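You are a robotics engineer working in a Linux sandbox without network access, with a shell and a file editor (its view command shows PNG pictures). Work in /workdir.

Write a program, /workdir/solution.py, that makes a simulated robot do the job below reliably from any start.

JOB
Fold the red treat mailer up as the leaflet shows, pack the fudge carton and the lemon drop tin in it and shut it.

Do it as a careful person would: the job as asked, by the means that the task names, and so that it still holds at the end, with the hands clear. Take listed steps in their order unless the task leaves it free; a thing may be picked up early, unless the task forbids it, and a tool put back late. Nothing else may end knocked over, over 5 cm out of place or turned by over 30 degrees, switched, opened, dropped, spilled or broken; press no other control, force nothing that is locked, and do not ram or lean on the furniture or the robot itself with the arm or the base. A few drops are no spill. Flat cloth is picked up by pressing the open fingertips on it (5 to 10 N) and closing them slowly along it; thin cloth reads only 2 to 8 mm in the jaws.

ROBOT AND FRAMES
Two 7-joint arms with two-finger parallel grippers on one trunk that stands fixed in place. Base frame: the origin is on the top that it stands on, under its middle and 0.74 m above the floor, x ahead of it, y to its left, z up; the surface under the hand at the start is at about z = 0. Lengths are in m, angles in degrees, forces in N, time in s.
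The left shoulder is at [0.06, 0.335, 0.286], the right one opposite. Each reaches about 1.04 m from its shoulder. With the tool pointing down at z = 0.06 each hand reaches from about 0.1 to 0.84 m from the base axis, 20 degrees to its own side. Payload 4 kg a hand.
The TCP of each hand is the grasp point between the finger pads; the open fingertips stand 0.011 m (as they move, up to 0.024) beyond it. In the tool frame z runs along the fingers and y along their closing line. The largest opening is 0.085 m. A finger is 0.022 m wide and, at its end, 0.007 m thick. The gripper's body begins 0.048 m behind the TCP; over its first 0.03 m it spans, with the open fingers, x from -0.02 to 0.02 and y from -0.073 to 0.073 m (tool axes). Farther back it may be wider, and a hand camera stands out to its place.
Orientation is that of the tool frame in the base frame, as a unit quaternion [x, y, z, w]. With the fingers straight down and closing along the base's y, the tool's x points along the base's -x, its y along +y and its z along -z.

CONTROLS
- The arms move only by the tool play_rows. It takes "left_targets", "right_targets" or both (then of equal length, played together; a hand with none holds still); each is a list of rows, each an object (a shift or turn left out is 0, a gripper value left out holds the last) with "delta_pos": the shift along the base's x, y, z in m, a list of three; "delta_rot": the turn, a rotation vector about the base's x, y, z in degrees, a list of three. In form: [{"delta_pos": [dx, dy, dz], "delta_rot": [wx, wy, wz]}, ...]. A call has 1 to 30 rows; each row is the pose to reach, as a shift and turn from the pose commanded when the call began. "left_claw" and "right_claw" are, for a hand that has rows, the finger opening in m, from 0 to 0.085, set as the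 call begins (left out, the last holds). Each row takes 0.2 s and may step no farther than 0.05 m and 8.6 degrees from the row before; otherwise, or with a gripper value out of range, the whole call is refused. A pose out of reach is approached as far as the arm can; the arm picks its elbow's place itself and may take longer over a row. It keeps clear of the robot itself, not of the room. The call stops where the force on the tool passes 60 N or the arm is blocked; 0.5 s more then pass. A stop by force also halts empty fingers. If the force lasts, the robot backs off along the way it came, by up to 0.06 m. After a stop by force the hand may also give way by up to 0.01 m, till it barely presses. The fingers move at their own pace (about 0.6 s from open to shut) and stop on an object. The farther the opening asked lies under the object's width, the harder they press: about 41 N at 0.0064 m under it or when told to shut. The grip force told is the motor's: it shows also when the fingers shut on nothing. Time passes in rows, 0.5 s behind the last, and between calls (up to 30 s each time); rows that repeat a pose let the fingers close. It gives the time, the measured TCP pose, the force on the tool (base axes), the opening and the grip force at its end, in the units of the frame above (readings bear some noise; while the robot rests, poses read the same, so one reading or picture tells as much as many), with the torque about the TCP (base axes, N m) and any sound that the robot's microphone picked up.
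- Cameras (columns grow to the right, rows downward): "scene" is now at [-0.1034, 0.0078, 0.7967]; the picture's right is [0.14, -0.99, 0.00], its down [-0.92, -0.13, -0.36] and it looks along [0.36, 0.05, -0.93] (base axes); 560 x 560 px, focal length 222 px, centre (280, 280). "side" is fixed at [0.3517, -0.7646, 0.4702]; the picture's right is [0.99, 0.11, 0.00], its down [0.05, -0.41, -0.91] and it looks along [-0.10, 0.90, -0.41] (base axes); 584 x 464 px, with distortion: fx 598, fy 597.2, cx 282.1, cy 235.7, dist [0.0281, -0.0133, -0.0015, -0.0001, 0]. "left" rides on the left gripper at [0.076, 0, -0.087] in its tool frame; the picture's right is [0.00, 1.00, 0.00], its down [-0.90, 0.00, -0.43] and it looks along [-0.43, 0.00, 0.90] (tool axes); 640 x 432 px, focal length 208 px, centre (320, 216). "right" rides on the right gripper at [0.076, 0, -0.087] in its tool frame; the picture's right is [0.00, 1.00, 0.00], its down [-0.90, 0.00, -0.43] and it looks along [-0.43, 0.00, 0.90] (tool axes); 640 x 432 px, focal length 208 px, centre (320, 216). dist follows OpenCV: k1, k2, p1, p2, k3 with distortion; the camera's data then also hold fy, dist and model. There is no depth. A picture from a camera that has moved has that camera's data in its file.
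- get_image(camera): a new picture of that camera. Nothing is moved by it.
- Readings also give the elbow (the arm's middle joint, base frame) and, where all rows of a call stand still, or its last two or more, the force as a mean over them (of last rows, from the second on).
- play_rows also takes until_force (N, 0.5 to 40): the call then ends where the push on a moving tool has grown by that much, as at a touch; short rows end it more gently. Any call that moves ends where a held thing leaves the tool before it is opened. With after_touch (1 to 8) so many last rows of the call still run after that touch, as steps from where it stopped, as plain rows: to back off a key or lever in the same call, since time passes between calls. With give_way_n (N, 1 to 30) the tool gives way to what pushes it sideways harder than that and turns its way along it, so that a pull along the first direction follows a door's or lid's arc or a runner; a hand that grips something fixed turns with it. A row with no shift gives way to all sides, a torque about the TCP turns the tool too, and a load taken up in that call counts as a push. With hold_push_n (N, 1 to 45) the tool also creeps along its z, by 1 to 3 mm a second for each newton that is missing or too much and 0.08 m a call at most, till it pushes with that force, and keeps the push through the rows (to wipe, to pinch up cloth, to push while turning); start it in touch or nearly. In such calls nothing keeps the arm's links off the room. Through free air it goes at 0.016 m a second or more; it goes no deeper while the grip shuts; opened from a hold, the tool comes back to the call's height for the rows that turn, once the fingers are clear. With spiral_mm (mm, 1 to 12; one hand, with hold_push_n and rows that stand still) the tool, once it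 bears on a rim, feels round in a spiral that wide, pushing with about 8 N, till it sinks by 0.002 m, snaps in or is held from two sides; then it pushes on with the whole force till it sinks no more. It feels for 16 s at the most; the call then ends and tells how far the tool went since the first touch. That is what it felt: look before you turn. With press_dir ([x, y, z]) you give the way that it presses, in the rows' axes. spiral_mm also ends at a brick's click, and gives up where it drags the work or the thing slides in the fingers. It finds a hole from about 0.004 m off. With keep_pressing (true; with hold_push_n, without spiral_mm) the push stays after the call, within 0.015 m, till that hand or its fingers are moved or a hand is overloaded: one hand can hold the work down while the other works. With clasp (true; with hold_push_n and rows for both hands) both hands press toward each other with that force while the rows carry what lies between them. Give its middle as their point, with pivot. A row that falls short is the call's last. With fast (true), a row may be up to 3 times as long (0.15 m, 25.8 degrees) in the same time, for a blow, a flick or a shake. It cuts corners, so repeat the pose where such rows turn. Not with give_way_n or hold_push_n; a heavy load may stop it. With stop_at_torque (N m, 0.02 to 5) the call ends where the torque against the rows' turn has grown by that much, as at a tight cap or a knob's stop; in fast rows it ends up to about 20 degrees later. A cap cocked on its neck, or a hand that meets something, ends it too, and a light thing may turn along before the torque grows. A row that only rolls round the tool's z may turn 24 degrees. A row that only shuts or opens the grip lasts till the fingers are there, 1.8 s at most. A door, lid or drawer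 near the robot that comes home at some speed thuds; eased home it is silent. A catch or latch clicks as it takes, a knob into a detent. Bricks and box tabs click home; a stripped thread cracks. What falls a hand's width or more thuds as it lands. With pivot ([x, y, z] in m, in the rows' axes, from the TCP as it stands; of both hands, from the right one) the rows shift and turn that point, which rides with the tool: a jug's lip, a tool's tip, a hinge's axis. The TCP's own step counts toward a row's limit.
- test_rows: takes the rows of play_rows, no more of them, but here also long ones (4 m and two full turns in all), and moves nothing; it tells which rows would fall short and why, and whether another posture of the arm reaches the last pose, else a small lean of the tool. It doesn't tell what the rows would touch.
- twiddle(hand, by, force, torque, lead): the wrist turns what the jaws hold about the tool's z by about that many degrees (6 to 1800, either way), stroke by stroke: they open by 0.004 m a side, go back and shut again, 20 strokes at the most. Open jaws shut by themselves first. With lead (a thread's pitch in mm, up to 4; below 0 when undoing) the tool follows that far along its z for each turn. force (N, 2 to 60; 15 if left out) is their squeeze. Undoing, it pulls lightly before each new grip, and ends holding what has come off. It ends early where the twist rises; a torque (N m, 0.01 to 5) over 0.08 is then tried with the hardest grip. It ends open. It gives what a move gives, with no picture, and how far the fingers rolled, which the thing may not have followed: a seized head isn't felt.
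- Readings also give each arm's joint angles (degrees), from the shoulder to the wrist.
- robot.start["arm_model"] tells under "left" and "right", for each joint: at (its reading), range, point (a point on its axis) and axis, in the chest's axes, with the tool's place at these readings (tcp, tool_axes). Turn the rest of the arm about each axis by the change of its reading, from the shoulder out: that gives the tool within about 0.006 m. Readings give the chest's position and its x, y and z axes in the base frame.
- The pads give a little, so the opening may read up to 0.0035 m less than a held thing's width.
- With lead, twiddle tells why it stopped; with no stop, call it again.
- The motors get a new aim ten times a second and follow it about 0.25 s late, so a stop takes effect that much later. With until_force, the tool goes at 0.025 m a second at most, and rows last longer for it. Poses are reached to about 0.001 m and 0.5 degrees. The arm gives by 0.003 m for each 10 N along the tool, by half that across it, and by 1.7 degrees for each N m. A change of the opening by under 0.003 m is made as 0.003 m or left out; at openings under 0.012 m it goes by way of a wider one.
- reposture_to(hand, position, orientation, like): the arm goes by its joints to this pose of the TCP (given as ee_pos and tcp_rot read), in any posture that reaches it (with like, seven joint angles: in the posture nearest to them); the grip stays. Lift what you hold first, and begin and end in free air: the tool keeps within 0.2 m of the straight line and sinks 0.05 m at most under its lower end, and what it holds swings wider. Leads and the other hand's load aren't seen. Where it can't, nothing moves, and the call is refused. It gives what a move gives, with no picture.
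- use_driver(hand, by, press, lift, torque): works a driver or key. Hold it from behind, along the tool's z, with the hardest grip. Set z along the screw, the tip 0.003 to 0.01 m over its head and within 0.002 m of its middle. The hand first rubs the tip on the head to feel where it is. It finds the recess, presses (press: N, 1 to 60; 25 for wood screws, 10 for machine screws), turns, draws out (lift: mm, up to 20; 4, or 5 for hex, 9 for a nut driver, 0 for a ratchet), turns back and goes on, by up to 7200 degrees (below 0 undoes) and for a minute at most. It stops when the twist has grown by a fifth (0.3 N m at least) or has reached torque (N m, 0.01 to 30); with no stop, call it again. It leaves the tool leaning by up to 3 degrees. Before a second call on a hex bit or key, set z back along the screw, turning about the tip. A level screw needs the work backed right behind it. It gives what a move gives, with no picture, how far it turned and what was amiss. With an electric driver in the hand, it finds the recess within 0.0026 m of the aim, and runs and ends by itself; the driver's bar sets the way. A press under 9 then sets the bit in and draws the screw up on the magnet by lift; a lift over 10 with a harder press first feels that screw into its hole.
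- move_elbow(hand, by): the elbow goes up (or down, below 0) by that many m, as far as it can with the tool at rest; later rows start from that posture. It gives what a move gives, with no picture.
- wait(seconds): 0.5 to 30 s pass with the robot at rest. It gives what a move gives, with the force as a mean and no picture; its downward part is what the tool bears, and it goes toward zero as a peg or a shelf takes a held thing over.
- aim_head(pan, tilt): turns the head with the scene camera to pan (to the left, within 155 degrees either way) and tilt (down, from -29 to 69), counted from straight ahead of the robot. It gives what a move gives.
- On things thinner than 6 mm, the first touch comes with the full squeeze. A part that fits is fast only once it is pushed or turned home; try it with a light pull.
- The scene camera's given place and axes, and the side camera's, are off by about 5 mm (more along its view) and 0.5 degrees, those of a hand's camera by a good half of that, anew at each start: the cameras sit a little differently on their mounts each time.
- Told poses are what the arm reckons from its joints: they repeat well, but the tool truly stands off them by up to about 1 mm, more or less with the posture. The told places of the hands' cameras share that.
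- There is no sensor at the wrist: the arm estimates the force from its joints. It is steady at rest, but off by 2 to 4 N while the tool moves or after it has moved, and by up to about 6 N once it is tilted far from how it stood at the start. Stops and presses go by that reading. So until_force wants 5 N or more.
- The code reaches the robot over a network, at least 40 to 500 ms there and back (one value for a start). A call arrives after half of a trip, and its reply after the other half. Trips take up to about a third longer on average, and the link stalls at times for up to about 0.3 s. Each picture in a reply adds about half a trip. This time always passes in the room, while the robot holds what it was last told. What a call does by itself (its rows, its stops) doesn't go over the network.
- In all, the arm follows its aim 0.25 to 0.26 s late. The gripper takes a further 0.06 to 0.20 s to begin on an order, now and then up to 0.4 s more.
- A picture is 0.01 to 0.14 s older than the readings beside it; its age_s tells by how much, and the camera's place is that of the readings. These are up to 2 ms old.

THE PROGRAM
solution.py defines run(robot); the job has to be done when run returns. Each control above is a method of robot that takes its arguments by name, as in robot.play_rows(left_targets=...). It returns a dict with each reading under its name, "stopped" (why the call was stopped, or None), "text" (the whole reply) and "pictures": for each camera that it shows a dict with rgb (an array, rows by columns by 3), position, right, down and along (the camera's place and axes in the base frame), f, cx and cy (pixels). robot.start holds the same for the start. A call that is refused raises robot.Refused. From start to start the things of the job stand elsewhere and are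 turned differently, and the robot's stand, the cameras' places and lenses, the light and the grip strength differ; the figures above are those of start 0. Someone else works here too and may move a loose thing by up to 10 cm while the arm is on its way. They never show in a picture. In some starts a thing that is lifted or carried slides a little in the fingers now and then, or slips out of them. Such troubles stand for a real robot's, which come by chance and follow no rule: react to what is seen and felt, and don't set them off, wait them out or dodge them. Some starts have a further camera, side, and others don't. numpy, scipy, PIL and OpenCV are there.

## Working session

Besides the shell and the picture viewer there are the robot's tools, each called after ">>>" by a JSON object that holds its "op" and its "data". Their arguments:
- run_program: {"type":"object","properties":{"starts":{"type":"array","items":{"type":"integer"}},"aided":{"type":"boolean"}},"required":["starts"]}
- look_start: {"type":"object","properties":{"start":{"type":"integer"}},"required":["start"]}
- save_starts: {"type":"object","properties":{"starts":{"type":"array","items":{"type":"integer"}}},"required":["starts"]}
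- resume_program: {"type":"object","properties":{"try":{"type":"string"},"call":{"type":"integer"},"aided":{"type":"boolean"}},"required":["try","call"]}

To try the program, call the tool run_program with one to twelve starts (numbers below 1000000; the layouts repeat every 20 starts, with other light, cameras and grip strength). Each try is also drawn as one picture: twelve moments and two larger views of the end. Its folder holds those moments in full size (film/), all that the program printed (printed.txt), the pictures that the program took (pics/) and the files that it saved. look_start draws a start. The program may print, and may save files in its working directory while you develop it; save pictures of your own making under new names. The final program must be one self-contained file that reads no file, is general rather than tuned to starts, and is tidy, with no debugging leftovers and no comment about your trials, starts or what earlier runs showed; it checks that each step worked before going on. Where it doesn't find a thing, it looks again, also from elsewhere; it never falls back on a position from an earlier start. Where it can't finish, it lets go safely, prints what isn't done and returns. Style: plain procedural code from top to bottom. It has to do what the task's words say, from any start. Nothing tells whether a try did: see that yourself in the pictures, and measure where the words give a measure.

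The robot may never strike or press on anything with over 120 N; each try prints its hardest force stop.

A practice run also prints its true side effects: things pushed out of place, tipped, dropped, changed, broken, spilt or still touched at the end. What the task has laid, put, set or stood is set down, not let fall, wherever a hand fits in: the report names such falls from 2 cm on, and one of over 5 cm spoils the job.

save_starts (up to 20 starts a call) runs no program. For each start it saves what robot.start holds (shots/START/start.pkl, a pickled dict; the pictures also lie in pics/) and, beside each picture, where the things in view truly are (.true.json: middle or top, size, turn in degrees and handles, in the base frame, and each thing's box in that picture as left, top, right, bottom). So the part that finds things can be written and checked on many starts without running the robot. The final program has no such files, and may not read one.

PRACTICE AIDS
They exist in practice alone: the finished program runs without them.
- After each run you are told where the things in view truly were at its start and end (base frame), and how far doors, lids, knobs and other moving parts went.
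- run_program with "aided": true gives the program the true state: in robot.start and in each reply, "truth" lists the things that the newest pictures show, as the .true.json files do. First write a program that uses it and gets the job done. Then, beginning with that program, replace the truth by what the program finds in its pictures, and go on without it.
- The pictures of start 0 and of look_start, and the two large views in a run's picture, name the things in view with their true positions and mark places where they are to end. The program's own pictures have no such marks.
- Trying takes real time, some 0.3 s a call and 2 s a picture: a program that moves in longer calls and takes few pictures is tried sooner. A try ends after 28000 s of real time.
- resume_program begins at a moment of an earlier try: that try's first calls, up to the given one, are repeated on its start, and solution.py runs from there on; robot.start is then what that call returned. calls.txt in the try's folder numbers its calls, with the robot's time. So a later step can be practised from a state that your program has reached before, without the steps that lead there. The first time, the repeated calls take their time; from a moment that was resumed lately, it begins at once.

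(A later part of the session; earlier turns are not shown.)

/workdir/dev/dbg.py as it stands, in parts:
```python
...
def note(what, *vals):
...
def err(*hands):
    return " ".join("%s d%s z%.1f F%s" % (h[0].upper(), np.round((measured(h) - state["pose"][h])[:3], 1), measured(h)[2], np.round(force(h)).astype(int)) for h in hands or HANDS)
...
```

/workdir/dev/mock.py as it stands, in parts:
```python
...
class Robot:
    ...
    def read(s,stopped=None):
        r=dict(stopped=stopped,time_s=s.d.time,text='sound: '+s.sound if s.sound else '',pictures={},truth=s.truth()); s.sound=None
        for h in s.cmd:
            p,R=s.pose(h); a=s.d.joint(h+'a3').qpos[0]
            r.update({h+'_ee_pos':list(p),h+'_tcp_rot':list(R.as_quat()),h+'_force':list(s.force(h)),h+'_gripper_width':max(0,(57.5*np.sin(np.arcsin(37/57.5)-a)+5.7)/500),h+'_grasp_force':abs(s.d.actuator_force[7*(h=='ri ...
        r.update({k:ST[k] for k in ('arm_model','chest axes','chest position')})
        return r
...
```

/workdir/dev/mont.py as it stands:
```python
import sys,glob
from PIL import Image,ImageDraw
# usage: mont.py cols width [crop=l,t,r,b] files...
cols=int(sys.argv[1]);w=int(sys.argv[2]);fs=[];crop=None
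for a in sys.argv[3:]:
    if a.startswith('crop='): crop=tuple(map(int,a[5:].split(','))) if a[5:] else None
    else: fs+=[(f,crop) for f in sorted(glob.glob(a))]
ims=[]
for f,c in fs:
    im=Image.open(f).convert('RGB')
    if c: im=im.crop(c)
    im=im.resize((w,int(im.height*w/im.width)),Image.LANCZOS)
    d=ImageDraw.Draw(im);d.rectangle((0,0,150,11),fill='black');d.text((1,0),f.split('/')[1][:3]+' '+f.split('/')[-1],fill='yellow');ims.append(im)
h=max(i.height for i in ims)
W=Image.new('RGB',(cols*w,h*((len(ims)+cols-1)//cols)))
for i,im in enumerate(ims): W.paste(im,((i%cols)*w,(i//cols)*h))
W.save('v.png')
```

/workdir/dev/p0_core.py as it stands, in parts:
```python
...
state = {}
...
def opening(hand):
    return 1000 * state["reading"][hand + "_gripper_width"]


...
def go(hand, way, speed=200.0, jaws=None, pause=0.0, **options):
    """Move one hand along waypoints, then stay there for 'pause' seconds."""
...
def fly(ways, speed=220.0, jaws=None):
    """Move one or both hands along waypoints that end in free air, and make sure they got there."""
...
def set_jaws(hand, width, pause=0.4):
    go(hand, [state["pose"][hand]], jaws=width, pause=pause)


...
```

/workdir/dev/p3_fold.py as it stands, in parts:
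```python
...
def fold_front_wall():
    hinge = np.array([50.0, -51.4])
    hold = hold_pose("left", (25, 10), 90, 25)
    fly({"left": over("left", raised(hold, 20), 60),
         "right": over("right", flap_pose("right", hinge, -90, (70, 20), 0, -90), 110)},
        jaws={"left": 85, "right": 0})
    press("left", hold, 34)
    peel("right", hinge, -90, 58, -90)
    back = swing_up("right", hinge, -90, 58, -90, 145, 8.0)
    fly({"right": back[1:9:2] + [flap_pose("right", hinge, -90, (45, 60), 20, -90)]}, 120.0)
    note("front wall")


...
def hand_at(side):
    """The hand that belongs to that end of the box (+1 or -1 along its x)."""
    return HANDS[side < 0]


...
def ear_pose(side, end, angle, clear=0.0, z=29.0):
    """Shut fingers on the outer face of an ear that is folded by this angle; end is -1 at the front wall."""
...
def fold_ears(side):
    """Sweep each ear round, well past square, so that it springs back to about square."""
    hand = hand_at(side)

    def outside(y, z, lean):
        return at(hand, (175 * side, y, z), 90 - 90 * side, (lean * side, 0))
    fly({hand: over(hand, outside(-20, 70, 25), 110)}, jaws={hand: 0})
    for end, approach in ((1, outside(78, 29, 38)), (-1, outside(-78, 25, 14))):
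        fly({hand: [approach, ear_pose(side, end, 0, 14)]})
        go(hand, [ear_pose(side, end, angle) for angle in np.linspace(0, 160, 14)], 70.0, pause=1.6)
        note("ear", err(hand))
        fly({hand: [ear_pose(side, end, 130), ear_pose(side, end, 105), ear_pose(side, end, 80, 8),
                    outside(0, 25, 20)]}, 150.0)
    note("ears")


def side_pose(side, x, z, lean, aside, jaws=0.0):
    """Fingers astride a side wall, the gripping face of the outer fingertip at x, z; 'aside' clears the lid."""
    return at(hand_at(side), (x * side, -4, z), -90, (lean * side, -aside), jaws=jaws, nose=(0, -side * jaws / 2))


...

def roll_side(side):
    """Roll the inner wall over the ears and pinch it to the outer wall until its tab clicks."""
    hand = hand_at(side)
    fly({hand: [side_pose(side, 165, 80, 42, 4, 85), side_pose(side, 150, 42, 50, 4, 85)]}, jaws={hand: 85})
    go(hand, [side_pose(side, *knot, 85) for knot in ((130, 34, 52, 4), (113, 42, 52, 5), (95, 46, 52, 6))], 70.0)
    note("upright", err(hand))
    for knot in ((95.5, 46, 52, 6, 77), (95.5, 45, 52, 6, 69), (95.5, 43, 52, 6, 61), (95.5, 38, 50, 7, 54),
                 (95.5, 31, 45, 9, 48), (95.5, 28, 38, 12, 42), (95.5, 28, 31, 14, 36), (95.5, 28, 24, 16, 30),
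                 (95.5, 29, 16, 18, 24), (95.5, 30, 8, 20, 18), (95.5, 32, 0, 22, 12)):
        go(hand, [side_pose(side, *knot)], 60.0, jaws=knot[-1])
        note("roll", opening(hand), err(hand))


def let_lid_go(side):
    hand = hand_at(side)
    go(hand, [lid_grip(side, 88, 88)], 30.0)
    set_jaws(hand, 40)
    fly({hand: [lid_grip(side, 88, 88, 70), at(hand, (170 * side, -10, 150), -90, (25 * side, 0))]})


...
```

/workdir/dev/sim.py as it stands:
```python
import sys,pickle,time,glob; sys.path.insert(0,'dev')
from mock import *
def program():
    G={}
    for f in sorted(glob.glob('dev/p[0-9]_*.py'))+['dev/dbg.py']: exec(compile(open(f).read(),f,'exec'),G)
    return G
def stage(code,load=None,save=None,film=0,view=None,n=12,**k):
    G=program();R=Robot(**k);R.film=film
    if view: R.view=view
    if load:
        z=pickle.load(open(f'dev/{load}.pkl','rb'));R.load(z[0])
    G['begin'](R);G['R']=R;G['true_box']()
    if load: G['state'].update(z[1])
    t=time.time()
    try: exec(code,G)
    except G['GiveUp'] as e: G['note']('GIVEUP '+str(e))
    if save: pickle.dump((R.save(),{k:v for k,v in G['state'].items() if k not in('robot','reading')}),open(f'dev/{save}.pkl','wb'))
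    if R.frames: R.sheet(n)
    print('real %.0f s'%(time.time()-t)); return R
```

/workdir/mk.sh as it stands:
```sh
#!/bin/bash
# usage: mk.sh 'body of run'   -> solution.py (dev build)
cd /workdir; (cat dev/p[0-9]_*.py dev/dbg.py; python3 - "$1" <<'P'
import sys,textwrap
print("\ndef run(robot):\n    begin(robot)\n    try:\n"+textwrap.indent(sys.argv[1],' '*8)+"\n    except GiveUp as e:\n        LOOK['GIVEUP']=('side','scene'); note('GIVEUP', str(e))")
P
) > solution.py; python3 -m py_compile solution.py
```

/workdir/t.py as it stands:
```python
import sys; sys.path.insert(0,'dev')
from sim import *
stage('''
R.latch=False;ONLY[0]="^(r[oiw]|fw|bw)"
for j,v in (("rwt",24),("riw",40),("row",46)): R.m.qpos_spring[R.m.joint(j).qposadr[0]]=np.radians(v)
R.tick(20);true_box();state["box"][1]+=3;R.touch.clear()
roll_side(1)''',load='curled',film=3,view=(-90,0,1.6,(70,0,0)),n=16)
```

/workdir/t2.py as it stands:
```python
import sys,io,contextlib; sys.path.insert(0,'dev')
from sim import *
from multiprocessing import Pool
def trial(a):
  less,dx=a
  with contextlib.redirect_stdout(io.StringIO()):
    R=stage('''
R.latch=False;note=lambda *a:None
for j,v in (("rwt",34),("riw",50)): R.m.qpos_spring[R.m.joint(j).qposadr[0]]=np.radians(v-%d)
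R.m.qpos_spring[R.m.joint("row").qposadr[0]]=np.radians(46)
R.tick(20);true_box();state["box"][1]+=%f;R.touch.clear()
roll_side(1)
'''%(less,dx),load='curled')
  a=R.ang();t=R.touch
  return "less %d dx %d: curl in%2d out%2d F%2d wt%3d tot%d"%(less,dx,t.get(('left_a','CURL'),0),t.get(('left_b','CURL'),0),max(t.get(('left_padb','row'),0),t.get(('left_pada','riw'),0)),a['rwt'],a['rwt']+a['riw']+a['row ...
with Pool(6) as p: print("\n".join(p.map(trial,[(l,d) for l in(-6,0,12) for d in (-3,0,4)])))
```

```bash
cd /workdir && sed -i 's/state\["box"\]\[1\]+=3/state["box"][1]+=0/' t.py; python3 t.py | cut -c1-200
```

```text
 239 upright L d[0.1 0.6 0.2] z86.3 F[1 2 0] | off 0.5 -0.3 -0.1 tilt 0 bw=87 fw=84 riw=43 row=90 rwt=24 || Lwrist~WIDE:6 Rpada~llw:5 Rpadb~llw:4 Lpadb~row:6 Lcoupa~tf:1
 240 roll 77.0 L d[0.2 0.6 0.2] z85.0 F[1 2 0] | off 0.4 -0.8 -0.1 tilt 0 bw=87 fw=84 riw=43 row=89 rwt=24 || Rpada~llw:6 Rpadb~llw:4 Lpadb~row:7 Lb~CURL:3
 241 roll 69.0 L d[0.2 0.5 0.2] z82.4 F[1 2 0] | off 0.4 -1.0 -0.2 tilt 0 bw=87 fw=84 riw=43 row=89 rwt=24 || Rpada~llw:6 Rpadb~llw:4 Lpadb~row:7 Lb~CURL:3
 242 roll 60.9 L d[0.1 0.5 0.1] z78.5 F[1 2 0] | off 0.6 -1.3 -0.3 tilt 0 bw=87 fw=84 riw=43 row=88 rwt=24 || Lb~CURL:6 Rpada~llw:6 Rpadb~llw:4 Lpadb~row:6
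 243 roll 53.9 L d[0.2 0.4 0.2] z71.7 F[1 1 1] | off 0.9 -1.6 -0.5 tilt 0 bw=86 fw=84 riw=45 row=86 rwt=31 || Lb~CURL:10 Rpada~llw:6 Rpadb~llw:4 Lpadb~row:4
 244 roll 48.0 L d[0.1 0.4 0.5] z63.3 F[0 1 2] | off 1.1 -1.7 -0.6 tilt 0 bw=86 fw=84 riw=54 row=89 rwt=42 || Lb~CURL:12 Rpada~llw:6 Rpadb~llw:4 Lpadb~row:4 Lpada~riw:1
 245 roll 42.0 L d[0.2 0.6 0.8] z58.7 F[1 2 3] | off 1.1 -2.0 -0.7 tilt 0 bw=87 fw=84 riw=63 row=90 rwt=53 || Lb~CURL:10 Rpada~llw:6 Rpadb~llw:4 Lpadb~row:8 Lpada~riw:4
 246 roll 36.3 L d[0.3 0.7 0.9] z57.1 F[1 3 3] | off 0.9 -2.1 -0.8 tilt 0 bw=87 fw=84 riw=71 row=90 rwt=60 || Lb~CURL:11 Rpada~llw:6 Rpadb~llw:4 Lpadb~row:11 Lpada~riw:3
 247 roll 30.6 L d[0.4 0.9 0.9] z55.5 F[1 4 3] | off 0.7 -2.1 -1.1 tilt 0 bw=87 fw=84 riw=78 row=90 rwt=67 || Lb~CURL:12 Rpada~llw:6 Rpadb~llw:3 Lpadb~row:12 Lpada~riw:4
 248 roll 24.9 L d[0.4 1.1 1. ] z55.1 F[2 5 3] | off 0.3 -1.5 -1.4 tilt 0 bw=88 fw=83 riw=84 row=90 rwt=74 || Lb~CURL:13 Rpada~llw:7 Rpadb~llw:3 Lpadb~row:14 Lpada~riw:4
 250 roll 19.2 L d[0.3 1.4 1.3] z55.1 F[1 7 4] | off 0.1 -0.7 -1.5 tilt 0 bw=89 fw=83 riw=88 row=91 rwt=81 || Lb~CURL:13 Rpada~llw:6 Rpadb~llw:2 Lpadb~row:16 Lpada~riw:11
 251 roll 12.7 L d[0.4 0.7 1.6] z56.1 F[1 4 5] | off 0.7 -0.8 -1.1 tilt 0 bw=89 fw=83 riw=94 row=90 rwt=84 || Lb~CURL:12 Rpada~llw:6 Rpadb~llw:3 Lpadb~row:17 Lpada~riw:22 Lback~tf:2
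real 2 s
```

View /workdir/v.png

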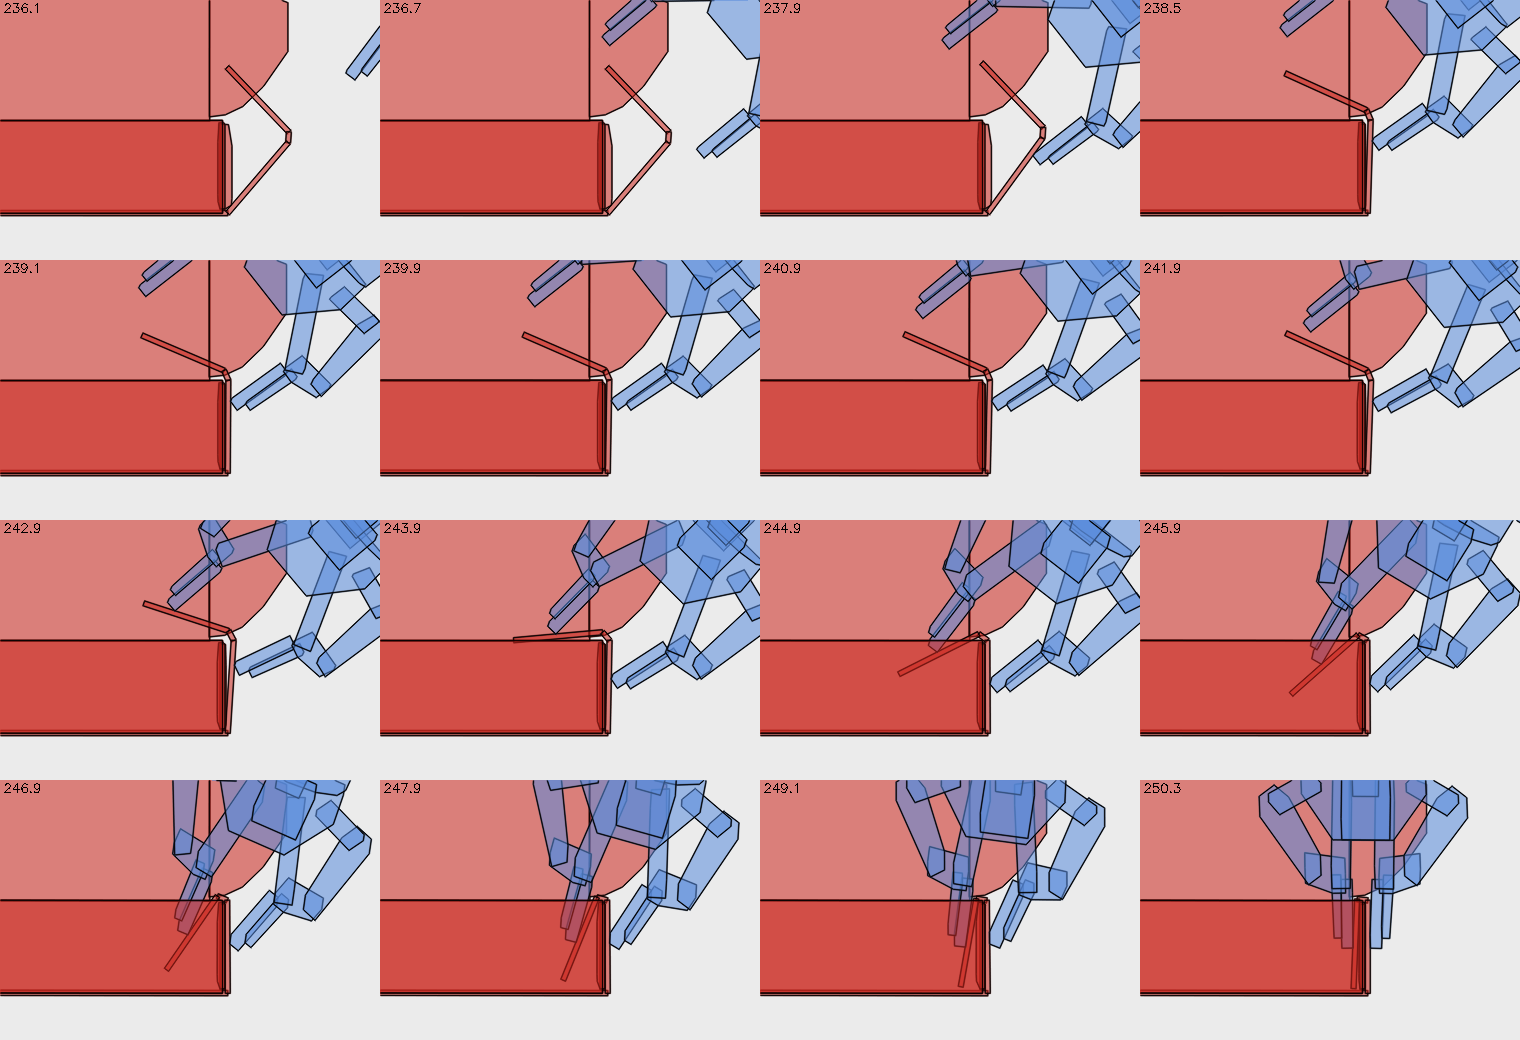

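```bash
cd /workdir && python3 - <<'E'
s=open('dev/p3_fold.py').read()
a=s.index('def roll_side');b=s.index('def let_lid_go')
s=s[:a]+'''def roll_side(side):
    """Roll the inner wall over the ears and pinch it to the outer wall until its tab clicks."""
    hand = hand_at(side)
    fly({hand: [side_pose(side, 165, 80, 42, 4, 85), side_pose(side, 155, 32, 48, 4, 85)]}, jaws={hand: 85})
    go(hand, [side_pose(side, x, z, 48, 4, 85) for x, z in ((124, 21), (114, 28), (105, 32), (95, 34))], 70.0)
    note("upright", err(hand))
    for jaws in (77, 69, 61, 54, 48, 42, 36, 30, 24, 18, 12):
        lean, aside = np.interp(jaws, [12, 42, 50], [0, 38, 48]), np.interp(jaws, [12, 50], [22, 4])
        go(hand, [side_pose(side, 95.5, 34, lean, aside, jaws)], 60.0, jaws=jaws)
        note("roll", opening(hand), err(hand))


'''+s[b:]
open('dev/p3_fold.py','w').write(s)
E
python3 t2.py
```

```text
less -6 dx -3: curl in 3 out23 F16 wt 80 tot270
less -6 dx 0: curl in 0 out19 F21 wt 81 tot270
less -6 dx 4: curl in 0 out 3 F10 wt 81 tot268
less 0 dx -3: curl in 0 out23 F16 wt 81 tot269
less 0 dx 0: curl in 0 out16 F13 wt 80 tot270
less 0 dx 4: curl in 0 out 3 F11 wt 81 tot268
less 12 dx -3: curl in34 out 8 F32 wt -3 tot152
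less 12 dx 0: curl in 0 out 4 F49 wt  5 tot213
less 12 dx 4: curl in18 out 7 F48 wt  6 tot186
```

```bash
cd /workdir && grep -n "def run" -A16 runs/042_start13/solution.py | cut -c1-250; ./mk.sh 'state["box"]=np.array([410.,-29,90]);ONLY[0]="^(bw|fw|r[oiw]|r[bf]e)"
hold_lid(-1);curl_side(1);right_back_wall(-1);roll_side(1)
LOOK.update(loose=("side","left"),down=("side","left"),palm=("side","left","right"))
note("loose",opening("left"),err())
set_jaws("left",6);note("pinch",opening("left"),err("left"),state["reading"]["left_grasp_force"])
go("left",[side_pose(1,92.5,20,0,22,6)],20.);note("down",opening("left"),err("left"),state["clicks"])
if not state["clicks"]:
    set_jaws("left",13)
    go("left",[side_pose(1,96,20,0,30,13)+(-12,0,0,0,0,0),side_pose(1,96,22,0,40,13)+(-30,0,0,0,0,0)],40.)
    for z in (16,13,10,8):
        go("left",[side_pose(1,96,z+7,0,40,13)+(-30,0,0,0,0,0)],40.);note("palm" if z==8 else "p",err("left"),state["clicks"])
    set_jaws("left",0);note("pinch",opening("left"),err("left"),state["clicks"])'
```

```text
621:def run(robot):
622-    begin(robot)
623-    try:
624-
625-        ONLY[0]="^(bw|fw|lid|r)"
626-        for k in ("borne","caught","curled","righted","upright","roll","pinch","jaws","down"): LOOK[k]=("left",)
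627-        LOOK["caught"]=LOOK["borne"]=("side",)
628-        state["box"]=np.array([410.,-29,90])
629-        hold_lid(-1);curl_side(1);right_back_wall(-1)
630-        P=lambda y,z:at("left",(40,y,z),-90,(8,-10),nose=(-11,0))
631-        fly({"left":[P(-60,125),P(-85,100),P(-85,45)]});go("left",[P(-51,45)],40.,pause=.4);go("left",[P(-66,45)],10.);fly({"left":[P(-85,125)]})
632-        roll_side(1)
633-        if not state["clicks"]: set_jaws("left",6,0.6); note("jaws",opening("left"),err("left"))
634-        if not state["clicks"]: go("left",[raised(state["pose"]["left"],-8)],15.0,pause=0.4);note("down",opening("left"),err("left"))
635-        if not state["clicks"]: set_jaws("left",0,0.6); note("jaws",opening("left"),err("left"))
636-
637-    except GiveUp as e:
```

>>> {"op": "resume_program", "data": {"try": "039_start13", "call": 102, "aided": true}}

```text
start 13: the program ran to its end; ended at 278 s after 43 calls; force stops 0; side effects: treat box lid is still touched; treat box left dust is still touched; treat box right side is still touched; treat box right inner is still touched; picture: runs/043_start13/film.png
truly, at the start (base frame, m): red treat mailer middle [0.36, -0.087, 0.002], turned -29.0 degrees; fudge carton middle [0.44, -0.376, 0.009], turned -93.0 degrees; red treat mailer inside top [0.362, -0.084, 0.003], turned -29.0 degrees; lemon drop tin middle [0.256, -0.338, 0.009], turned -63.0 degrees; red treat mailer back wall middle [0.399, -0.017, 0.002], turned to -0.0 degrees (shut 90.0, open 0.0); red treat mailer front wall middle [0.321, -0.157, 0.002], turned to 0.0 degrees (shut 90.0, open 0.0); red treat mailer left back ear middle [0.3, 0.037, 0.002], turned to 0.0 degrees (shut 90.0, open 0.0); red treat mailer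 left outer wall middle [0.253, -0.027, 0.002], turned to -0.0 degrees (shut 90.0, open 0.0); red treat mailer right back ear middle [0.497, -0.073, 0.002], turned to 0.0 degrees (shut 90.0, open 0.0); red treat mailer lid middle [0.438, 0.052, 0.002], turned to -0.0 degrees (shut 90.0, open 0.0); red treat mailer right outer wall middle [0.467, -0.147, 0.002], turned to -0.0 degrees (shut 90.0, open 0.0); red treat mailer left wall top middle [0.225, -0.011, 0.002], turned to -0.0 degrees (shut 90.0, open 0.0); red treat mailer left front ear middle [0.223, -0.101, 0.002], turned to -0.0 degrees (shut 90.0, open 0.0); red treat mailer left lid wing middle [0.348, 0.103, 0.002], turned to 0.0 degrees (shut 90.0, open 0.0); red treat mailer right front ear middle [0.419, -0.211, 0.002], turned to -0.0 degrees (shut 90.0, open 0.0); red treat mailer right wall top middle [0.495, -0.163, 0.002], turned to -0.0 degrees (shut 90.0, open 0.0)
truly, at the end (base frame, m): red treat mailer middle [0.403, -0.027, 0.002], turned 91.0 degrees; fudge carton middle [0.44, -0.376, 0.009], turned -93.0 degrees; red treat mailer inside top [0.399, -0.027, 0.003], turned 91.0 degrees; lemon drop tin middle [0.256, -0.338, 0.009], turned -63.0 degrees; red treat mailer right inner wall middle [0.401, 0.06, 0.035], turned to 121.3 degrees (shut 90.0, open 0.0); red treat mailer right outer wall middle [0.401, 0.066, 0.031], turned to 90.5 degrees (shut 90.0, open 0.0); red treat mailer right wall top middle [0.401, 0.063, 0.061], turned to 58.1 degrees (shut 90.0, open 0.0); red treat mailer right back ear middle [0.373, 0.062, 0.029], turned to 89.9 degrees (shut 90.0, open 0.0); red treat mailer right front ear middle [0.436, 0.064, 0.033], turned to 90.0 degrees (shut 90.0, open 0.0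); red treat mailer left lid wing middle [0.359, -0.131, 0.11], turned to -1.5 degrees (shut 90.0, open 0.0); red treat mailer right lid wing middle [0.354, 0.075, 0.11], turned to -2.0 degrees (shut 90.0, open 0.0); red treat mailer lid middle [0.357, -0.028, 0.109], turned to 3.8 degrees (shut 90.0, open 0.0); red treat mailer tuck flap middle [0.378, -0.027, 0.178], turned to 36.2 degrees (shut 90.0, open 0.0); red treat mailer back wall middle [0.352, -0.028, 0.031], turned to 91.2 degrees (shut 90.0, open 0.0); red treat mailer front wall middle [0.46, -0.026, 0.03], turned to 79.3 degrees (shut 90.0, open 0.0); red treat mailer left back ear middle [0.376, -0.122, 0.029], turned to 78.1 degrees (shut 90.0, open 0.0)
truly, parts that move: red treat mailer back wall turns from 90 (shut) to 0 (open) degrees: -0 at the start, -0 to 91.2 on the way, 91.2 at the end; red treat mailer front wall turns from 90 (shut) to 0 (open) degrees: 0 at the start, 0 to 89.5 on the way, 79.3 at the end; red treat mailer left back ear turns from 90 (shut) to 0 (open) degrees: 0 at the start, 0 to 78.2 on the way, 78.1 at the end; red treat mailer left outer wall turns from 90 (shut) to 0 (open) degrees: -0 at the start, -0 to 7.4 on the way, 7.3 at the end; red treat mailer right back ear turns from 90 (shut) to 0 (open) degrees: 0 at the start, 0 to 90 on the way, 89.9 at the end; red treat mailer lid turns from 90 (shut) to 0 (open) degrees: -0 at the start, -0 to 4.1 on the way, 3.8 at the end; red treat mailer right outer wall turns from 90 (shut) to 0 (open) degrees: -0 at the start, -0 to 90.5 on the way, 90.5 at the end; red treat mailer left wall top turns from 90 (shut) to 0 (open) degrees: -0 at the start, -0 to 0.1 on the way, 0.1 at the end
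 228 lid gripped 3.0 R d[ 0.1  0.4 -0.5] z143.3 F[ 2 -2  4]
 229 borne R d[-0.2  0.4  2.3] z143.5 F[ 2 -2 11]
 236 caught 
 245 curled L d[0.  0.2 0. ] z48.3 F[ 0 -1  1]
 248 free 
 249 righted L d[-0.3  0.9  0. ] z140.5 F[ 0  1 -1] R d[-0.1 -0.1  1.8] z144.0 F[ 1 -2  5]
 253 upright L d[ 0.   0.9 -0.4] z72.5 F[ 0  3 -2]
 254 roll 77.5 L d[-0.2  1.  -0.1] z71.8 F[0 0 0]
 255 roll 69.9 L d[ 0.   0.4 -0.1] z70.6 F[2 4 0]
 256 roll 61.2 L d[-0.5  0.4 -0. ] z69.1 F[ 0  2 -2]
 258 roll 54.3 L d[0.  1.3 0.4] z67.9 F[ 0  2 -2]
 259 roll 48.3 L d[-0.1  0.4  0.1] z66.1 F[1 0 0]
 260 roll 40.7 L d[-0.2  0.7 -0. ] z64.2 F[ 0  2 -1]
 261 roll 36.1 L d[-0.2  0.7  0.6] z63.1 F[0 0 3]
 263 roll 29.3 L d[-0.1  1.2  0.5] z61.3 F[1 4 1]
 264 roll 23.9 L d[-0.3  0.7  0.8] z60.1 F[0 2 2]
 265 roll 17.9 L d[-0.1  0.8  1.9] z59.7 F[2 2 4]
 266 roll 14.1 L d[-0.1 -0.4  2.8] z59.3 F[-1  0  6]
 266 loose 14.1 L d[-0.1 -0.4  2.8] z59.3 F[-1  0  6] R d[ 0.2 -0.5  1.7] z143.9 F[2 0 6] | off 1.0 2.0 0.0 tilt 0 bw=91 fw=78 rbe=89 rfe=89 riw=109 row=89 rwt=61
 268 pinch 9.1 L d[-0.3  1.4  2. ] z58.5 F[1 2 4] 17.1
 269 down 9.1 L d[ 0.6  1.4 11.5] z54.0 F[-3  4 24] 0 | off 1.0 2.0 0.0 tilt 0 bw=91 fw=79 rbe=90 rfe=90 riw=120 row=90 rwt=59
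 274 p L d[ 0.3  1.2 -0.5] z41.1 F[3 2 0] 0
 274 p L d[0.4 1.  0.7] z39.3 F[2 2 3] 0
 275 p L d[0.3 0.9 1.5] z37.1 F[1 3 2] 0
 276 palm L d[0.1 0.8 1.2] z34.8 F[2 4 3] 0 | off 3.0 7.0 2.0 tilt 0 bw=91 fw=79 rbe=90 rfe=90 riw=120 row=90 rwt=54
 278 pinch 9.5 L d[0.6 2.5 0.9] z34.5 F[1 4 2] 0
```

```bash
cd /workdir && ls runs/043_start13/pics/*.png; python3 dev/mont.py 3 560 runs/043_start13/pics/*.png
```

```text
runs/043_start13/pics/167_side.png
runs/043_start13/pics/168_left.png
runs/043_start13/pics/171_side.png
runs/043_start13/pics/172_left.png
runs/043_start13/pics/180_side.png
runs/043_start13/pics/181_left.png
runs/043_start13/pics/182_right.png
```

View /workdir/v.png

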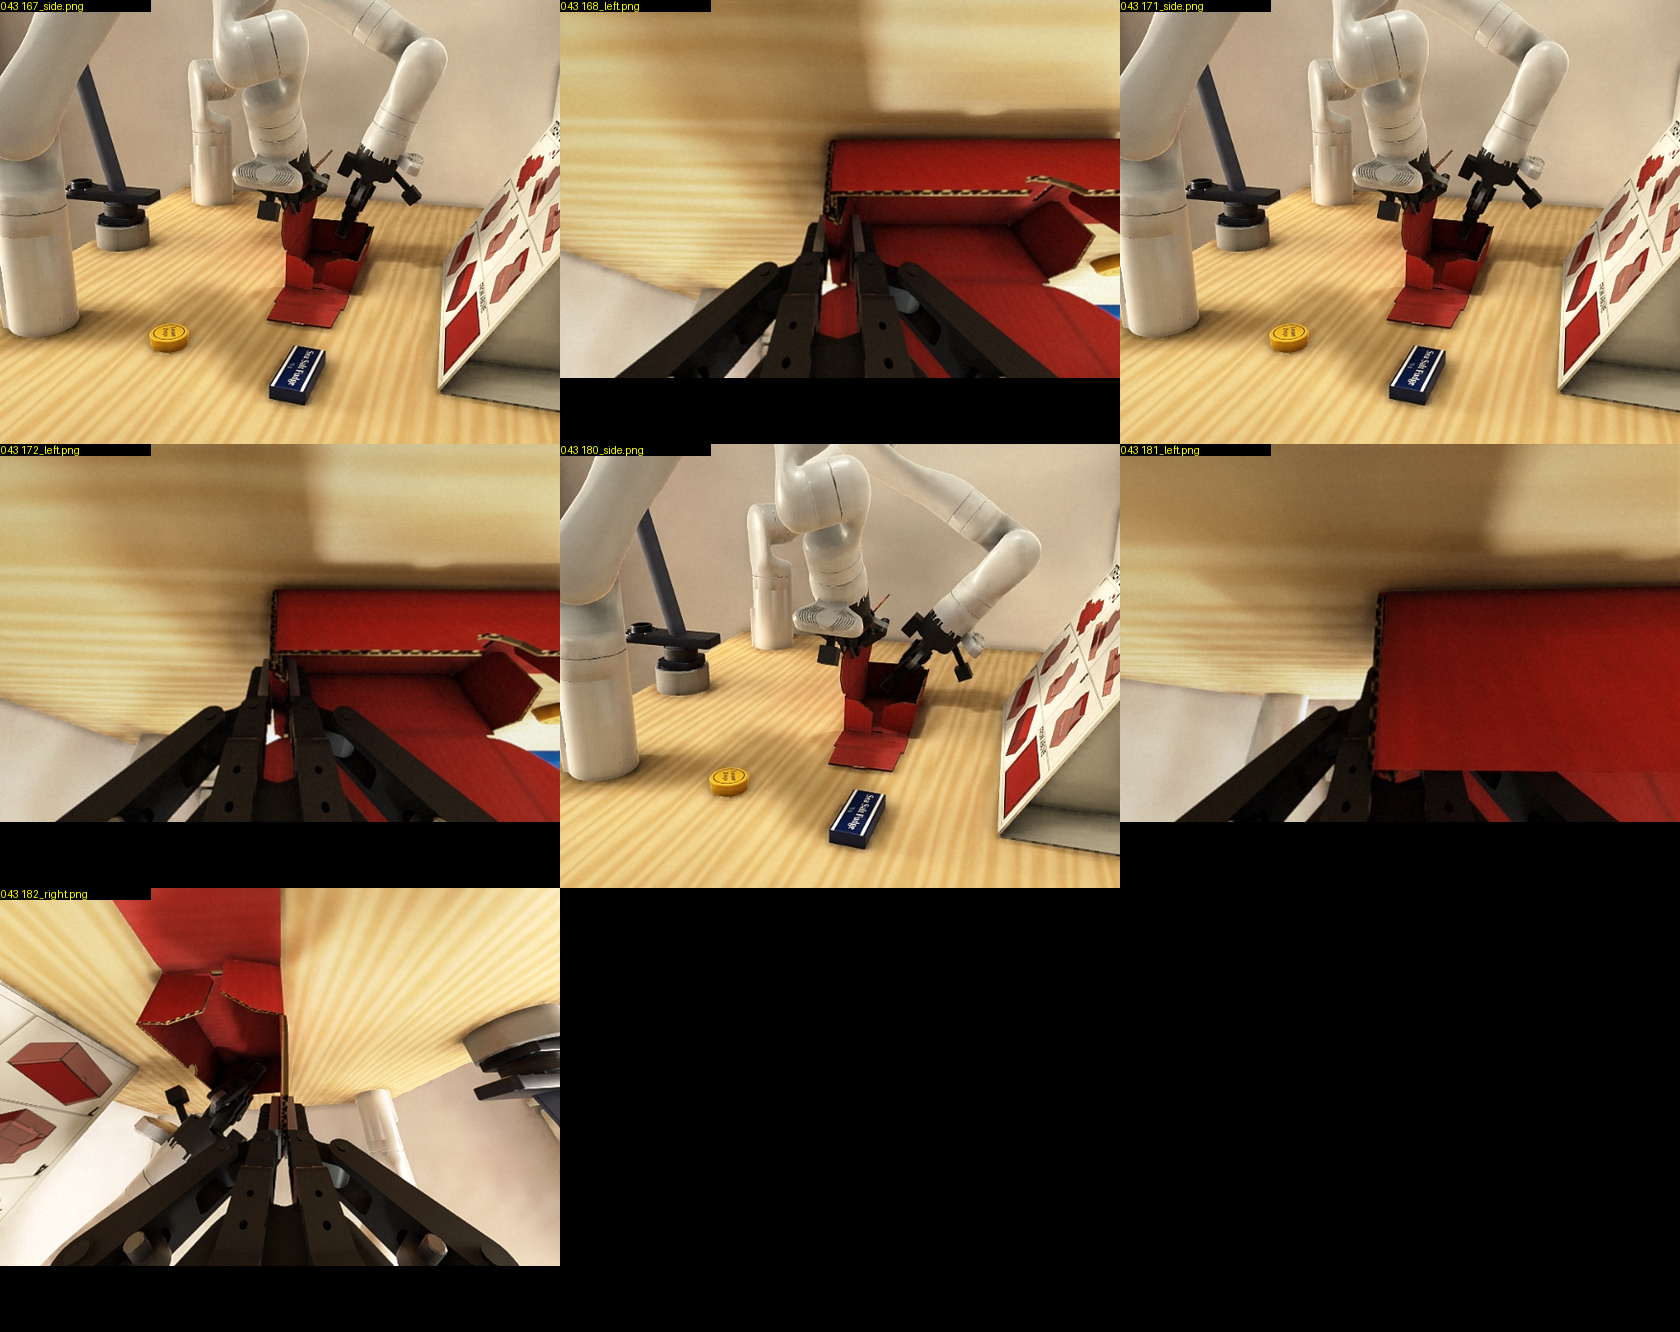

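```bash
cd /workdir
python3 - <<'E'
s=open('dev/p3_fold.py').read()
s=s.replace('58, -90, 145, 8.0)','58, -90, 151, 12.0)')
s=s.replace('''        note("roll", opening(hand), err(hand))

''','''    note("loose", opening(hand), err(hand))
    set_jaws(hand, 6)
    note("pinch", opening(hand), err(hand), state["clicks"])
    go(hand, [side_pose(side, 92.5, 24, 0, 22, 6)], 20.0)
    note("down", opening(hand), err(hand), state["clicks"])

''')
open('dev/p3_fold.py','w').write(s)
E
./mk.sh 'true_box(("side",));ONLY[0]="^(bw|fw|lid|[rl][oiw][wt]|[rl][bf]e)"
for k in ("front wall","back wall","ears","curled","loose","pinch","down","swung"): LOOK[k]=("side",)
fold_front_wall();fold_back_wall()
true_box(("side",));turn_box();set_elbow("right",190);fold_ears(-1);grip_front_wall(-1);fly({"left":[wall_grip(1,z=125,y=-60)]});set_elbow("left",140,at("left",(170,-60,170),0,(15,0)));slide_box(-1,SIDES_POSE+(0,-30,0));fold_ears(1)
true_box(("side",));hold_lid(-1);curl_side(1);right_back_wall(-1);roll_side(1)
if state["clicks"]:
    set_jaws("left",0);let_lid_go(-1);slide_box(1,SIDES_POSE+(0,20,0));curl_side(-1);roll_side(-1)'
```

```text
(no output)
```

>>> {"op": "resume_program", "data": {"try": "019_start13", "call": 7, "aided": true}}

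```text
start 13: the program ran to its end; ended at 266 s after 120 calls; force stops 0; side effects: treat box lid is still touched; treat box left dust is still touched; picture: runs/044_start13/film.png
truly, at the start (base frame, m): red treat mailer middle [0.36, -0.087, 0.002], turned -29.0 degrees; fudge carton middle [0.44, -0.376, 0.009], turned -93.0 degrees; red treat mailer inside top [0.362, -0.084, 0.003], turned -29.0 degrees; lemon drop tin middle [0.256, -0.338, 0.009], turned -63.0 degrees; red treat mailer back wall middle [0.399, -0.017, 0.002], turned to -0.0 degrees (shut 90.0, open 0.0); red treat mailer front wall middle [0.321, -0.157, 0.002], turned to 0.0 degrees (shut 90.0, open 0.0); red treat mailer left back ear middle [0.3, 0.037, 0.002], turned to 0.0 degrees (shut 90.0, open 0.0); red treat mailer left outer wall middle [0.253, -0.027, 0.002], turned to -0.0 degrees (shut 90.0, open 0.0); red treat mailer right back ear middle [0.497, -0.073, 0.002], turned to 0.0 degrees (shut 90.0, open 0.0); red treat mailer lid middle [0.438, 0.052, 0.002], turned to -0.0 degrees (shut 90.0, open 0.0); red treat mailer right outer wall middle [0.467, -0.147, 0.002], turned to -0.0 degrees (shut 90.0, open 0.0); red treat mailer left wall top middle [0.225, -0.011, 0.002], turned to -0.0 degrees (shut 90.0, open 0.0); red treat mailer left front ear middle [0.223, -0.101, 0.002], turned to -0.0 degrees (shut 90.0, open 0.0); red treat mailer left lid wing middle [0.348, 0.103, 0.002], turned to 0.0 degrees (shut 90.0, open 0.0); red treat mailer right front ear middle [0.419, -0.211, 0.002], turned to -0.0 degrees (shut 90.0, open 0.0); red treat mailer right wall top middle [0.495, -0.163, 0.002], turned to -0.0 degrees (shut 90.0, open 0.0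)
truly, at the end (base frame, m): red treat mailer middle [0.407, -0.031, 0.002], turned 90.0 degrees; fudge carton middle [0.44, -0.376, 0.009], turned -93.0 degrees; red treat mailer inside top [0.403, -0.031, 0.003], turned 90.0 degrees; lemon drop tin middle [0.256, -0.338, 0.009], turned -63.0 degrees; red treat mailer left lid wing middle [0.361, -0.134, 0.11], turned to 0.1 degrees (shut 90.0, open 0.0); red treat mailer right back ear middle [0.378, 0.064, 0.028], turned to 77.2 degrees (shut 90.0, open 0.0); red treat mailer right front ear middle [0.462, 0.081, 0.029], turned to 7.8 degrees (shut 90.0, open 0.0); red treat mailer right outer wall middle [0.407, 0.091, 0.002], turned to 0.2 degrees (shut 90.0, open 0.0); red treat mailer right wall top middle [0.407, 0.123, 0.003], turned to 20.9 degrees (shut 90.0, open 0.0); red treat mailer right lid wing middle [0.361, 0.072, 0.11], turned to 1.1 degrees (shut 90.0, open 0.0); red treat mailer lid middle [0.361, -0.031, 0.109], turned to 2.1 degrees (shut 90.0, open 0.0); red treat mailer tuck flap middle [0.38, -0.031, 0.179], turned to 35.8 degrees (shut 90.0, open 0.0); red treat mailer right inner wall middle [0.407, 0.153, 0.014], turned to -0.9 degrees (shut 90.0, open 0.0); red treat mailer front wall middle [0.465, -0.031, 0.029], turned to 76.2 degrees (shut 90.0, open 0.0); red treat mailer back wall middle [0.356, -0.031, 0.031], turned to 91.9 degrees (shut 90.0, open 0.0); red treat mailer left back ear middle [0.378, -0.126, 0.028], turned to 77.4 degrees (shut 90.0, open 0.0)
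truly, parts that move: red treat mailer back wall turns from 90 (shut) to 0 (open) degrees: -0 at the start, -0 to 139.5 on the way, 91.9 at the end; red treat mailer front wall turns from 90 (shut) to 0 (open) degrees: 0 at the start, 0 to 146.9 on the way, 76.2 at the end; red treat mailer left back ear turns from 90 (shut) to 0 (open) degrees: 0 at the start, -7 to 144.2 on the way, 77.4 at the end; red treat mailer left outer wall turns from 90 (shut) to 0 (open) degrees: -0 at the start, -0 to 7.4 on the way, 7.3 at the end; red treat mailer right back ear turns from 90 (shut) to 0 (open) degrees: 0 at the start, -7 to 148.5 on the way, 77.2 at the end; red treat mailer lid turns from 90 (shut) to 0 (open) degrees: -0 at the start, -0 to 6.5 on the way, 2.1 at the end; red treat mailer right outer wall turns from 90 (shut) to 0 (open) degrees: -0 at the start, -0 to 4.5 on the way, 0.2 at the end; red treat mailer left wall top turns from 90 (shut) to 0 (open) degrees: -0 at the start, -0 to 0.4 on the way, 0.4 at the end
  34 lift R d[0. 0. 0.] z52.3 F[  1 -11   0] -1.5
  40 lift R d[0. 0. 0.] z48.2 F[ 1 -6 -2] 5.2
  57 swung right [ 1.2 -9.4  9.1] | off 0.0 0.0 0.0 tilt 0 fw=147 lfe=-28 rfe=-28
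  59 front wall  | off 0.0 0.0 0.0 tilt 0 fw=88 lfe=-13 rfe=-13
  72 lift L d[0. 0. 0.] z50.0 F[ 3 11  1] 0.5
  78 lift L d[0. 0. 0.] z43.8 F[1 7 0] 6.7
  81 swung left [0.1 6.3 0.8] | off -1.0 -1.0 -1.0 tilt 0 fw=88
  84 tuck 
  93 gripped 3.0
  98 drawn [-2.8  2.  -0.8] [ 0.3 -1.6 29.6]
 106 let go 
 129 swung [-0.4  5.9  4.9] | off -0.9 -4.0 0.0 tilt 0 bw=140 fw=88 lbe=-7 rbe=-7 rfe=-13
 131 back wall  | off -0.9 -4.0 0.0 tilt 0 bw=82 fw=88 rfe=-13
     > stopped in row 3 (right hand): the held thing left the tool; the comma
 153 slid 
 155 slid 
 172 ear R d[ 0.4 -0.1  0.3] z45.3 F[ 4 -2  1]
 180 ear R d[-0.1 -0.2 -0.3] z52.0 F[ 0 -1  0]
 182 ears  | off 1.0 1.0 0.0 tilt 0 bw=72 fw=90 lbe=78 lfe=89 rfe=-13
 197 slid 
 205 ear L d[ 0.2 -0.1  0.1] z45.1 F[0 2 0]
 215 ear L d[ 0.7 -3.4  2.1] z54.4 F[7 0 1]
 218 ears  | off -1.0 -0.0 0.0 tilt 1 bw=73 fw=89 lbe=77 lfe=89 rbe=80 rfe=8
 226 lid gripped 2.7 R d[0.  0.4 0.1] z143.9 F[ 2 -1  0]
 227 borne R d[0.3 0.2 2.9] z144.1 F[0 0 9]
 234 caught 
 243 curled L d[ 0.   0.8 -0.4] z47.9 F[ 2 -1 -1] | off -0.0 3.0 0.0 tilt 0 bw=83 fw=76 lbe=77 lid=3 rbe=80 rfe=8 rwt=21
 245 free 
 247 righted L d[-0.5  0.2 -0.2] z140.3 F[ 0  0 -1] R d[-0.1  0.4  2.3] z144.5 F[0 0 5]
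 250 upright L d[-0.4  0.1 -0.6] z72.3 F[0 3 0]
 264 loose 12.5 L d[-0.2  0.6 -0.4] z56.1 F[1 0 0] | off -0.0 3.0 0.0 tilt 0 bw=92 fw=76 lbe=77 lid=2 rbe=77 rfe=8 rwt=21
 265 pinch 6.8 L d[-0.1  0.6 -0.4] z56.1 F[1 0 0] 0 | off -0.0 3.0 0.0 tilt 0 bw=92 fw=76 lbe=77 lid=2 rbe=77 rfe=8 rwt=21
 266 down 6.8 L d[-0.2  0.4 -0.6] z45.9 F[ 1 -1  0] 0 | off -0.0 3.0 0.0 tilt 0 bw=92 fw=76 lbe=77 lid=2 rbe=77 rfe=8 rwt=21
```

```bash
cd /workdir && awk '$0~/ (5[5-9]|6[0-2])\.[0-9]/' runs/044_start13/calls.txt | cut -c1-110; ./mk.sh 'true_box(("side",));hinge=np.array([50.,-51.4])
def fw(w): print("%4.0f %s %.1f" % (state["reading"]["time_s"], w, true_now()["fw"]["now"]))
def out(y=-58):
    P=lambda y,z:at("right",(50,y,z),-90,(0,-15))
    fly({"right":over("right",P(-28,45),110)});go("right",[P(y,45)],40.);fw("  pushed");go("right",[P(-30,45)],8.);fw("lower");fly({"right":[P(-28,80)]})
def inn(a=100,hold=0.):
    B=lambda a:behind_flap("right",hinge,-90,58,a,11,25,-90)
    fly({"right":over("right",B(62),110)});go("right",[B(x) for x in np.linspace(70,a,9)],50.,pause=hold);fw("  pushed");go("right",[B(x) for x in np.linspace(a,102,6)],40.);go("right",[B(x) for x in (95,85,75)],8.);fw("upper")
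fw("start");out();inn(102);out(-52)
state["reading"]=robot.wait(seconds=30);out(-52);inn(102)
inn(151,1.);inn(151,1.);inn(151,25.);out(-52);out(-58)'
```

```text
21 57.0 s play_rows
22 57.1 s get_image
23 59.1 s play_rows
24 59.2 s get_image
25 62.1 s play_rows
```

>>> {"op": "resume_program", "data": {"try": "044_start13", "call": 23, "aided": true}}

```text
start 13: the program ran to its end; ended at 207 s after 67 calls; force stops 0; side effects: treat box is still touched; picture: runs/045_start13/film.png
truly, at the start (base frame, m): red treat mailer middle [0.36, -0.087, 0.002], turned -29.0 degrees; fudge carton middle [0.44, -0.376, 0.009], turned -93.0 degrees; red treat mailer inside top [0.362, -0.084, 0.003], turned -29.0 degrees; lemon drop tin middle [0.256, -0.338, 0.009], turned -63.0 degrees; red treat mailer back wall middle [0.399, -0.017, 0.002], turned to -0.0 degrees (shut 90.0, open 0.0); red treat mailer front wall middle [0.321, -0.157, 0.002], turned to 0.0 degrees (shut 90.0, open 0.0); red treat mailer left back ear middle [0.3, 0.037, 0.002], turned to 0.0 degrees (shut 90.0, open 0.0); red treat mailer left outer wall middle [0.253, -0.027, 0.002], turned to -0.0 degrees (shut 90.0, open 0.0); red treat mailer right back ear middle [0.497, -0.073, 0.002], turned to 0.0 degrees (shut 90.0, open 0.0); red treat mailer lid middle [0.438, 0.052, 0.002], turned to -0.0 degrees (shut 90.0, open 0.0); red treat mailer right outer wall middle [0.467, -0.147, 0.002], turned to -0.0 degrees (shut 90.0, open 0.0); red treat mailer left wall top middle [0.225, -0.011, 0.002], turned to -0.0 degrees (shut 90.0, open 0.0); red treat mailer left front ear middle [0.223, -0.101, 0.002], turned to -0.0 degrees (shut 90.0, open 0.0); red treat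 mailer left lid wing middle [0.348, 0.103, 0.002], turned to 0.0 degrees (shut 90.0, open 0.0); red treat mailer right front ear middle [0.419, -0.211, 0.002], turned to -0.0 degrees (shut 90.0, open 0.0); red treat mailer right wall top middle [0.495, -0.163, 0.002], turned to -0.0 degrees (shut 90.0, open 0.0)
truly, at the end (base frame, m): red treat mailer middle [0.29, -0.104, 0.002], turned -2.0 degrees; fudge carton middle [0.44, -0.376, 0.009], turned -93.0 degrees; red treat mailer inside top [0.291, -0.1, 0.003], turned -2.0 degrees; lemon drop tin middle [0.256, -0.338, 0.009], turned -63.0 degrees; red treat mailer front wall middle [0.288, -0.165, 0.029], turned to 71.0 degrees (shut 90.0, open 0.0); red treat mailer back wall middle [0.293, -0.024, 0.002], turned to 0.0 degrees (shut 90.0, open 0.0); red treat mailer right outer wall middle [0.413, -0.109, 0.002], turned to 0.1 degrees (shut 90.0, open 0.0); red treat mailer right front ear middle [0.399, -0.175, 0.026], turned to -15.9 degrees (shut 90.0, open 0.0); red treat mailer right back ear middle [0.406, -0.03, 0.002], turned to 0.1 degrees (shut 90.0, open 0.0); red treat mailer right wall top middle [0.445, -0.11, 0.002], turned to 0.0 degrees (shut 90.0, open 0.0); red treat mailer left outer wall middle [0.168, -0.1, 0.002], turned to 0.0 degrees (shut 90.0, open 0.0); red treat mailer left front ear middle [0.176, -0.166, 0.026], turned to -15.9 degrees (shut 90.0, open 0.0); red treat mailer left back ear middle [0.181, -0.021, 0.002], turned to 0.0 degrees (shut 90.0, open 0.0); red treat mailer lid middle [0.296, 0.055, 0.002], turned to -0.0 degrees (shut 90.0, open 0.0); red treat mailer right inner wall middle [0.477, -0.111, 0.002], turned to 0.0 degrees (shut 90.0, open 0.0); red treat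 mailer right lid wing middle [0.4, 0.051, 0.002], turned to 0.0 degrees (shut 90.0, open 0.0)
truly, parts that move: red treat mailer back wall turns from 90 (shut) to 0 (open) degrees: -0 at the start, -0 to 0.1 on the way, 0 at the end; red treat mailer front wall turns from 90 (shut) to 0 (open) degrees: 0 at the start, 0 to 147.8 on the way, 71 at the end; red treat mailer left back ear turns from 90 (shut) to 0 (open) degrees: 0 at the start, 0 to 0 on the way, 0 at the end; red treat mailer left outer wall turns from 90 (shut) to 0 (open) degrees: -0 at the start, -0 to -0 on the way, 0 at the end; red treat mailer right back ear turns from 90 (shut) to 0 (open) degrees: 0 at the start, 0 to 0.1 on the way, 0.1 at the end; red treat mailer lid turns from 90 (shut) to 0 (open) degrees: -0 at the start, -0 to -0 on the way, -0 at the end; red treat mailer right outer wall turns from 90 (shut) to 0 (open) degrees: -0 at the start, -0 to 0.1 on the way, 0.1 at the end; red treat mailer left wall top turns from 90 (shut) to 0 (open) degrees: -0 at the start, -0 to -0 on the way, -0 at the end
  59 start 87.6
  62   pushed 65.4
  66 lower 70.4
  72   pushed 102.3
  77 upper 87.6
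  80   pushed 73.5
  83 lower 73.5
 117   pushed 73.5
 121 lower 73.5
 126   pushed 103.4
 131 upper 87.6
 136   pushed 147.5
 143 upper 87.8
 148   pushed 147.7
 154 upper 88.0
 186   pushed 147.8
 192 upper 88.3
 195   pushed 74.3
 199 lower 74.3
 202   pushed 68.4
 206 lower 71.0
```

```bash
cd /workdir
python3 - <<'E'
s=open('dev/p3_fold.py').read()
s=s.replace('(-1, outside(-78, 25, 14))','(-1, outside(-86, 25, 14))').replace('fly({hand: [approach, ear_pose(side, end, 0, 14)]})','fly({hand: [approach, ear_pose(side, end, 0, 14 if end > 0 else 26)]})')
open('dev/p3_fold.py','w').write(s)
E
awk '$2>192 && $2<202' runs/044_start13/calls.txt | cut -c1-110
./mk.sh 'state["box"]=np.array([410.,-30,90]);true_box(("side",));ONLY[0]="^(bw|fw|lid|[rl][oiw][wt]|[rl][bf]e)"
for k in ("ears","borne","curled","loose","pinch","down"): LOOK[k]=("side","scene")
fold_ears(1)
hold_lid(-1);curl_side(1);right_back_wall(-1);roll_side(1)
if state["clicks"]:
    state["clicks"]=0;set_jaws("left",0);let_lid_go(-1);slide_box(1,SIDES_POSE+(0,20,0));curl_side(-1);roll_side(-1)'
```

```text
81 195.4 s reposture_to
82 196.6 s play_rows
83 198.5 s play_rows
84 200.1 s play_rows
```

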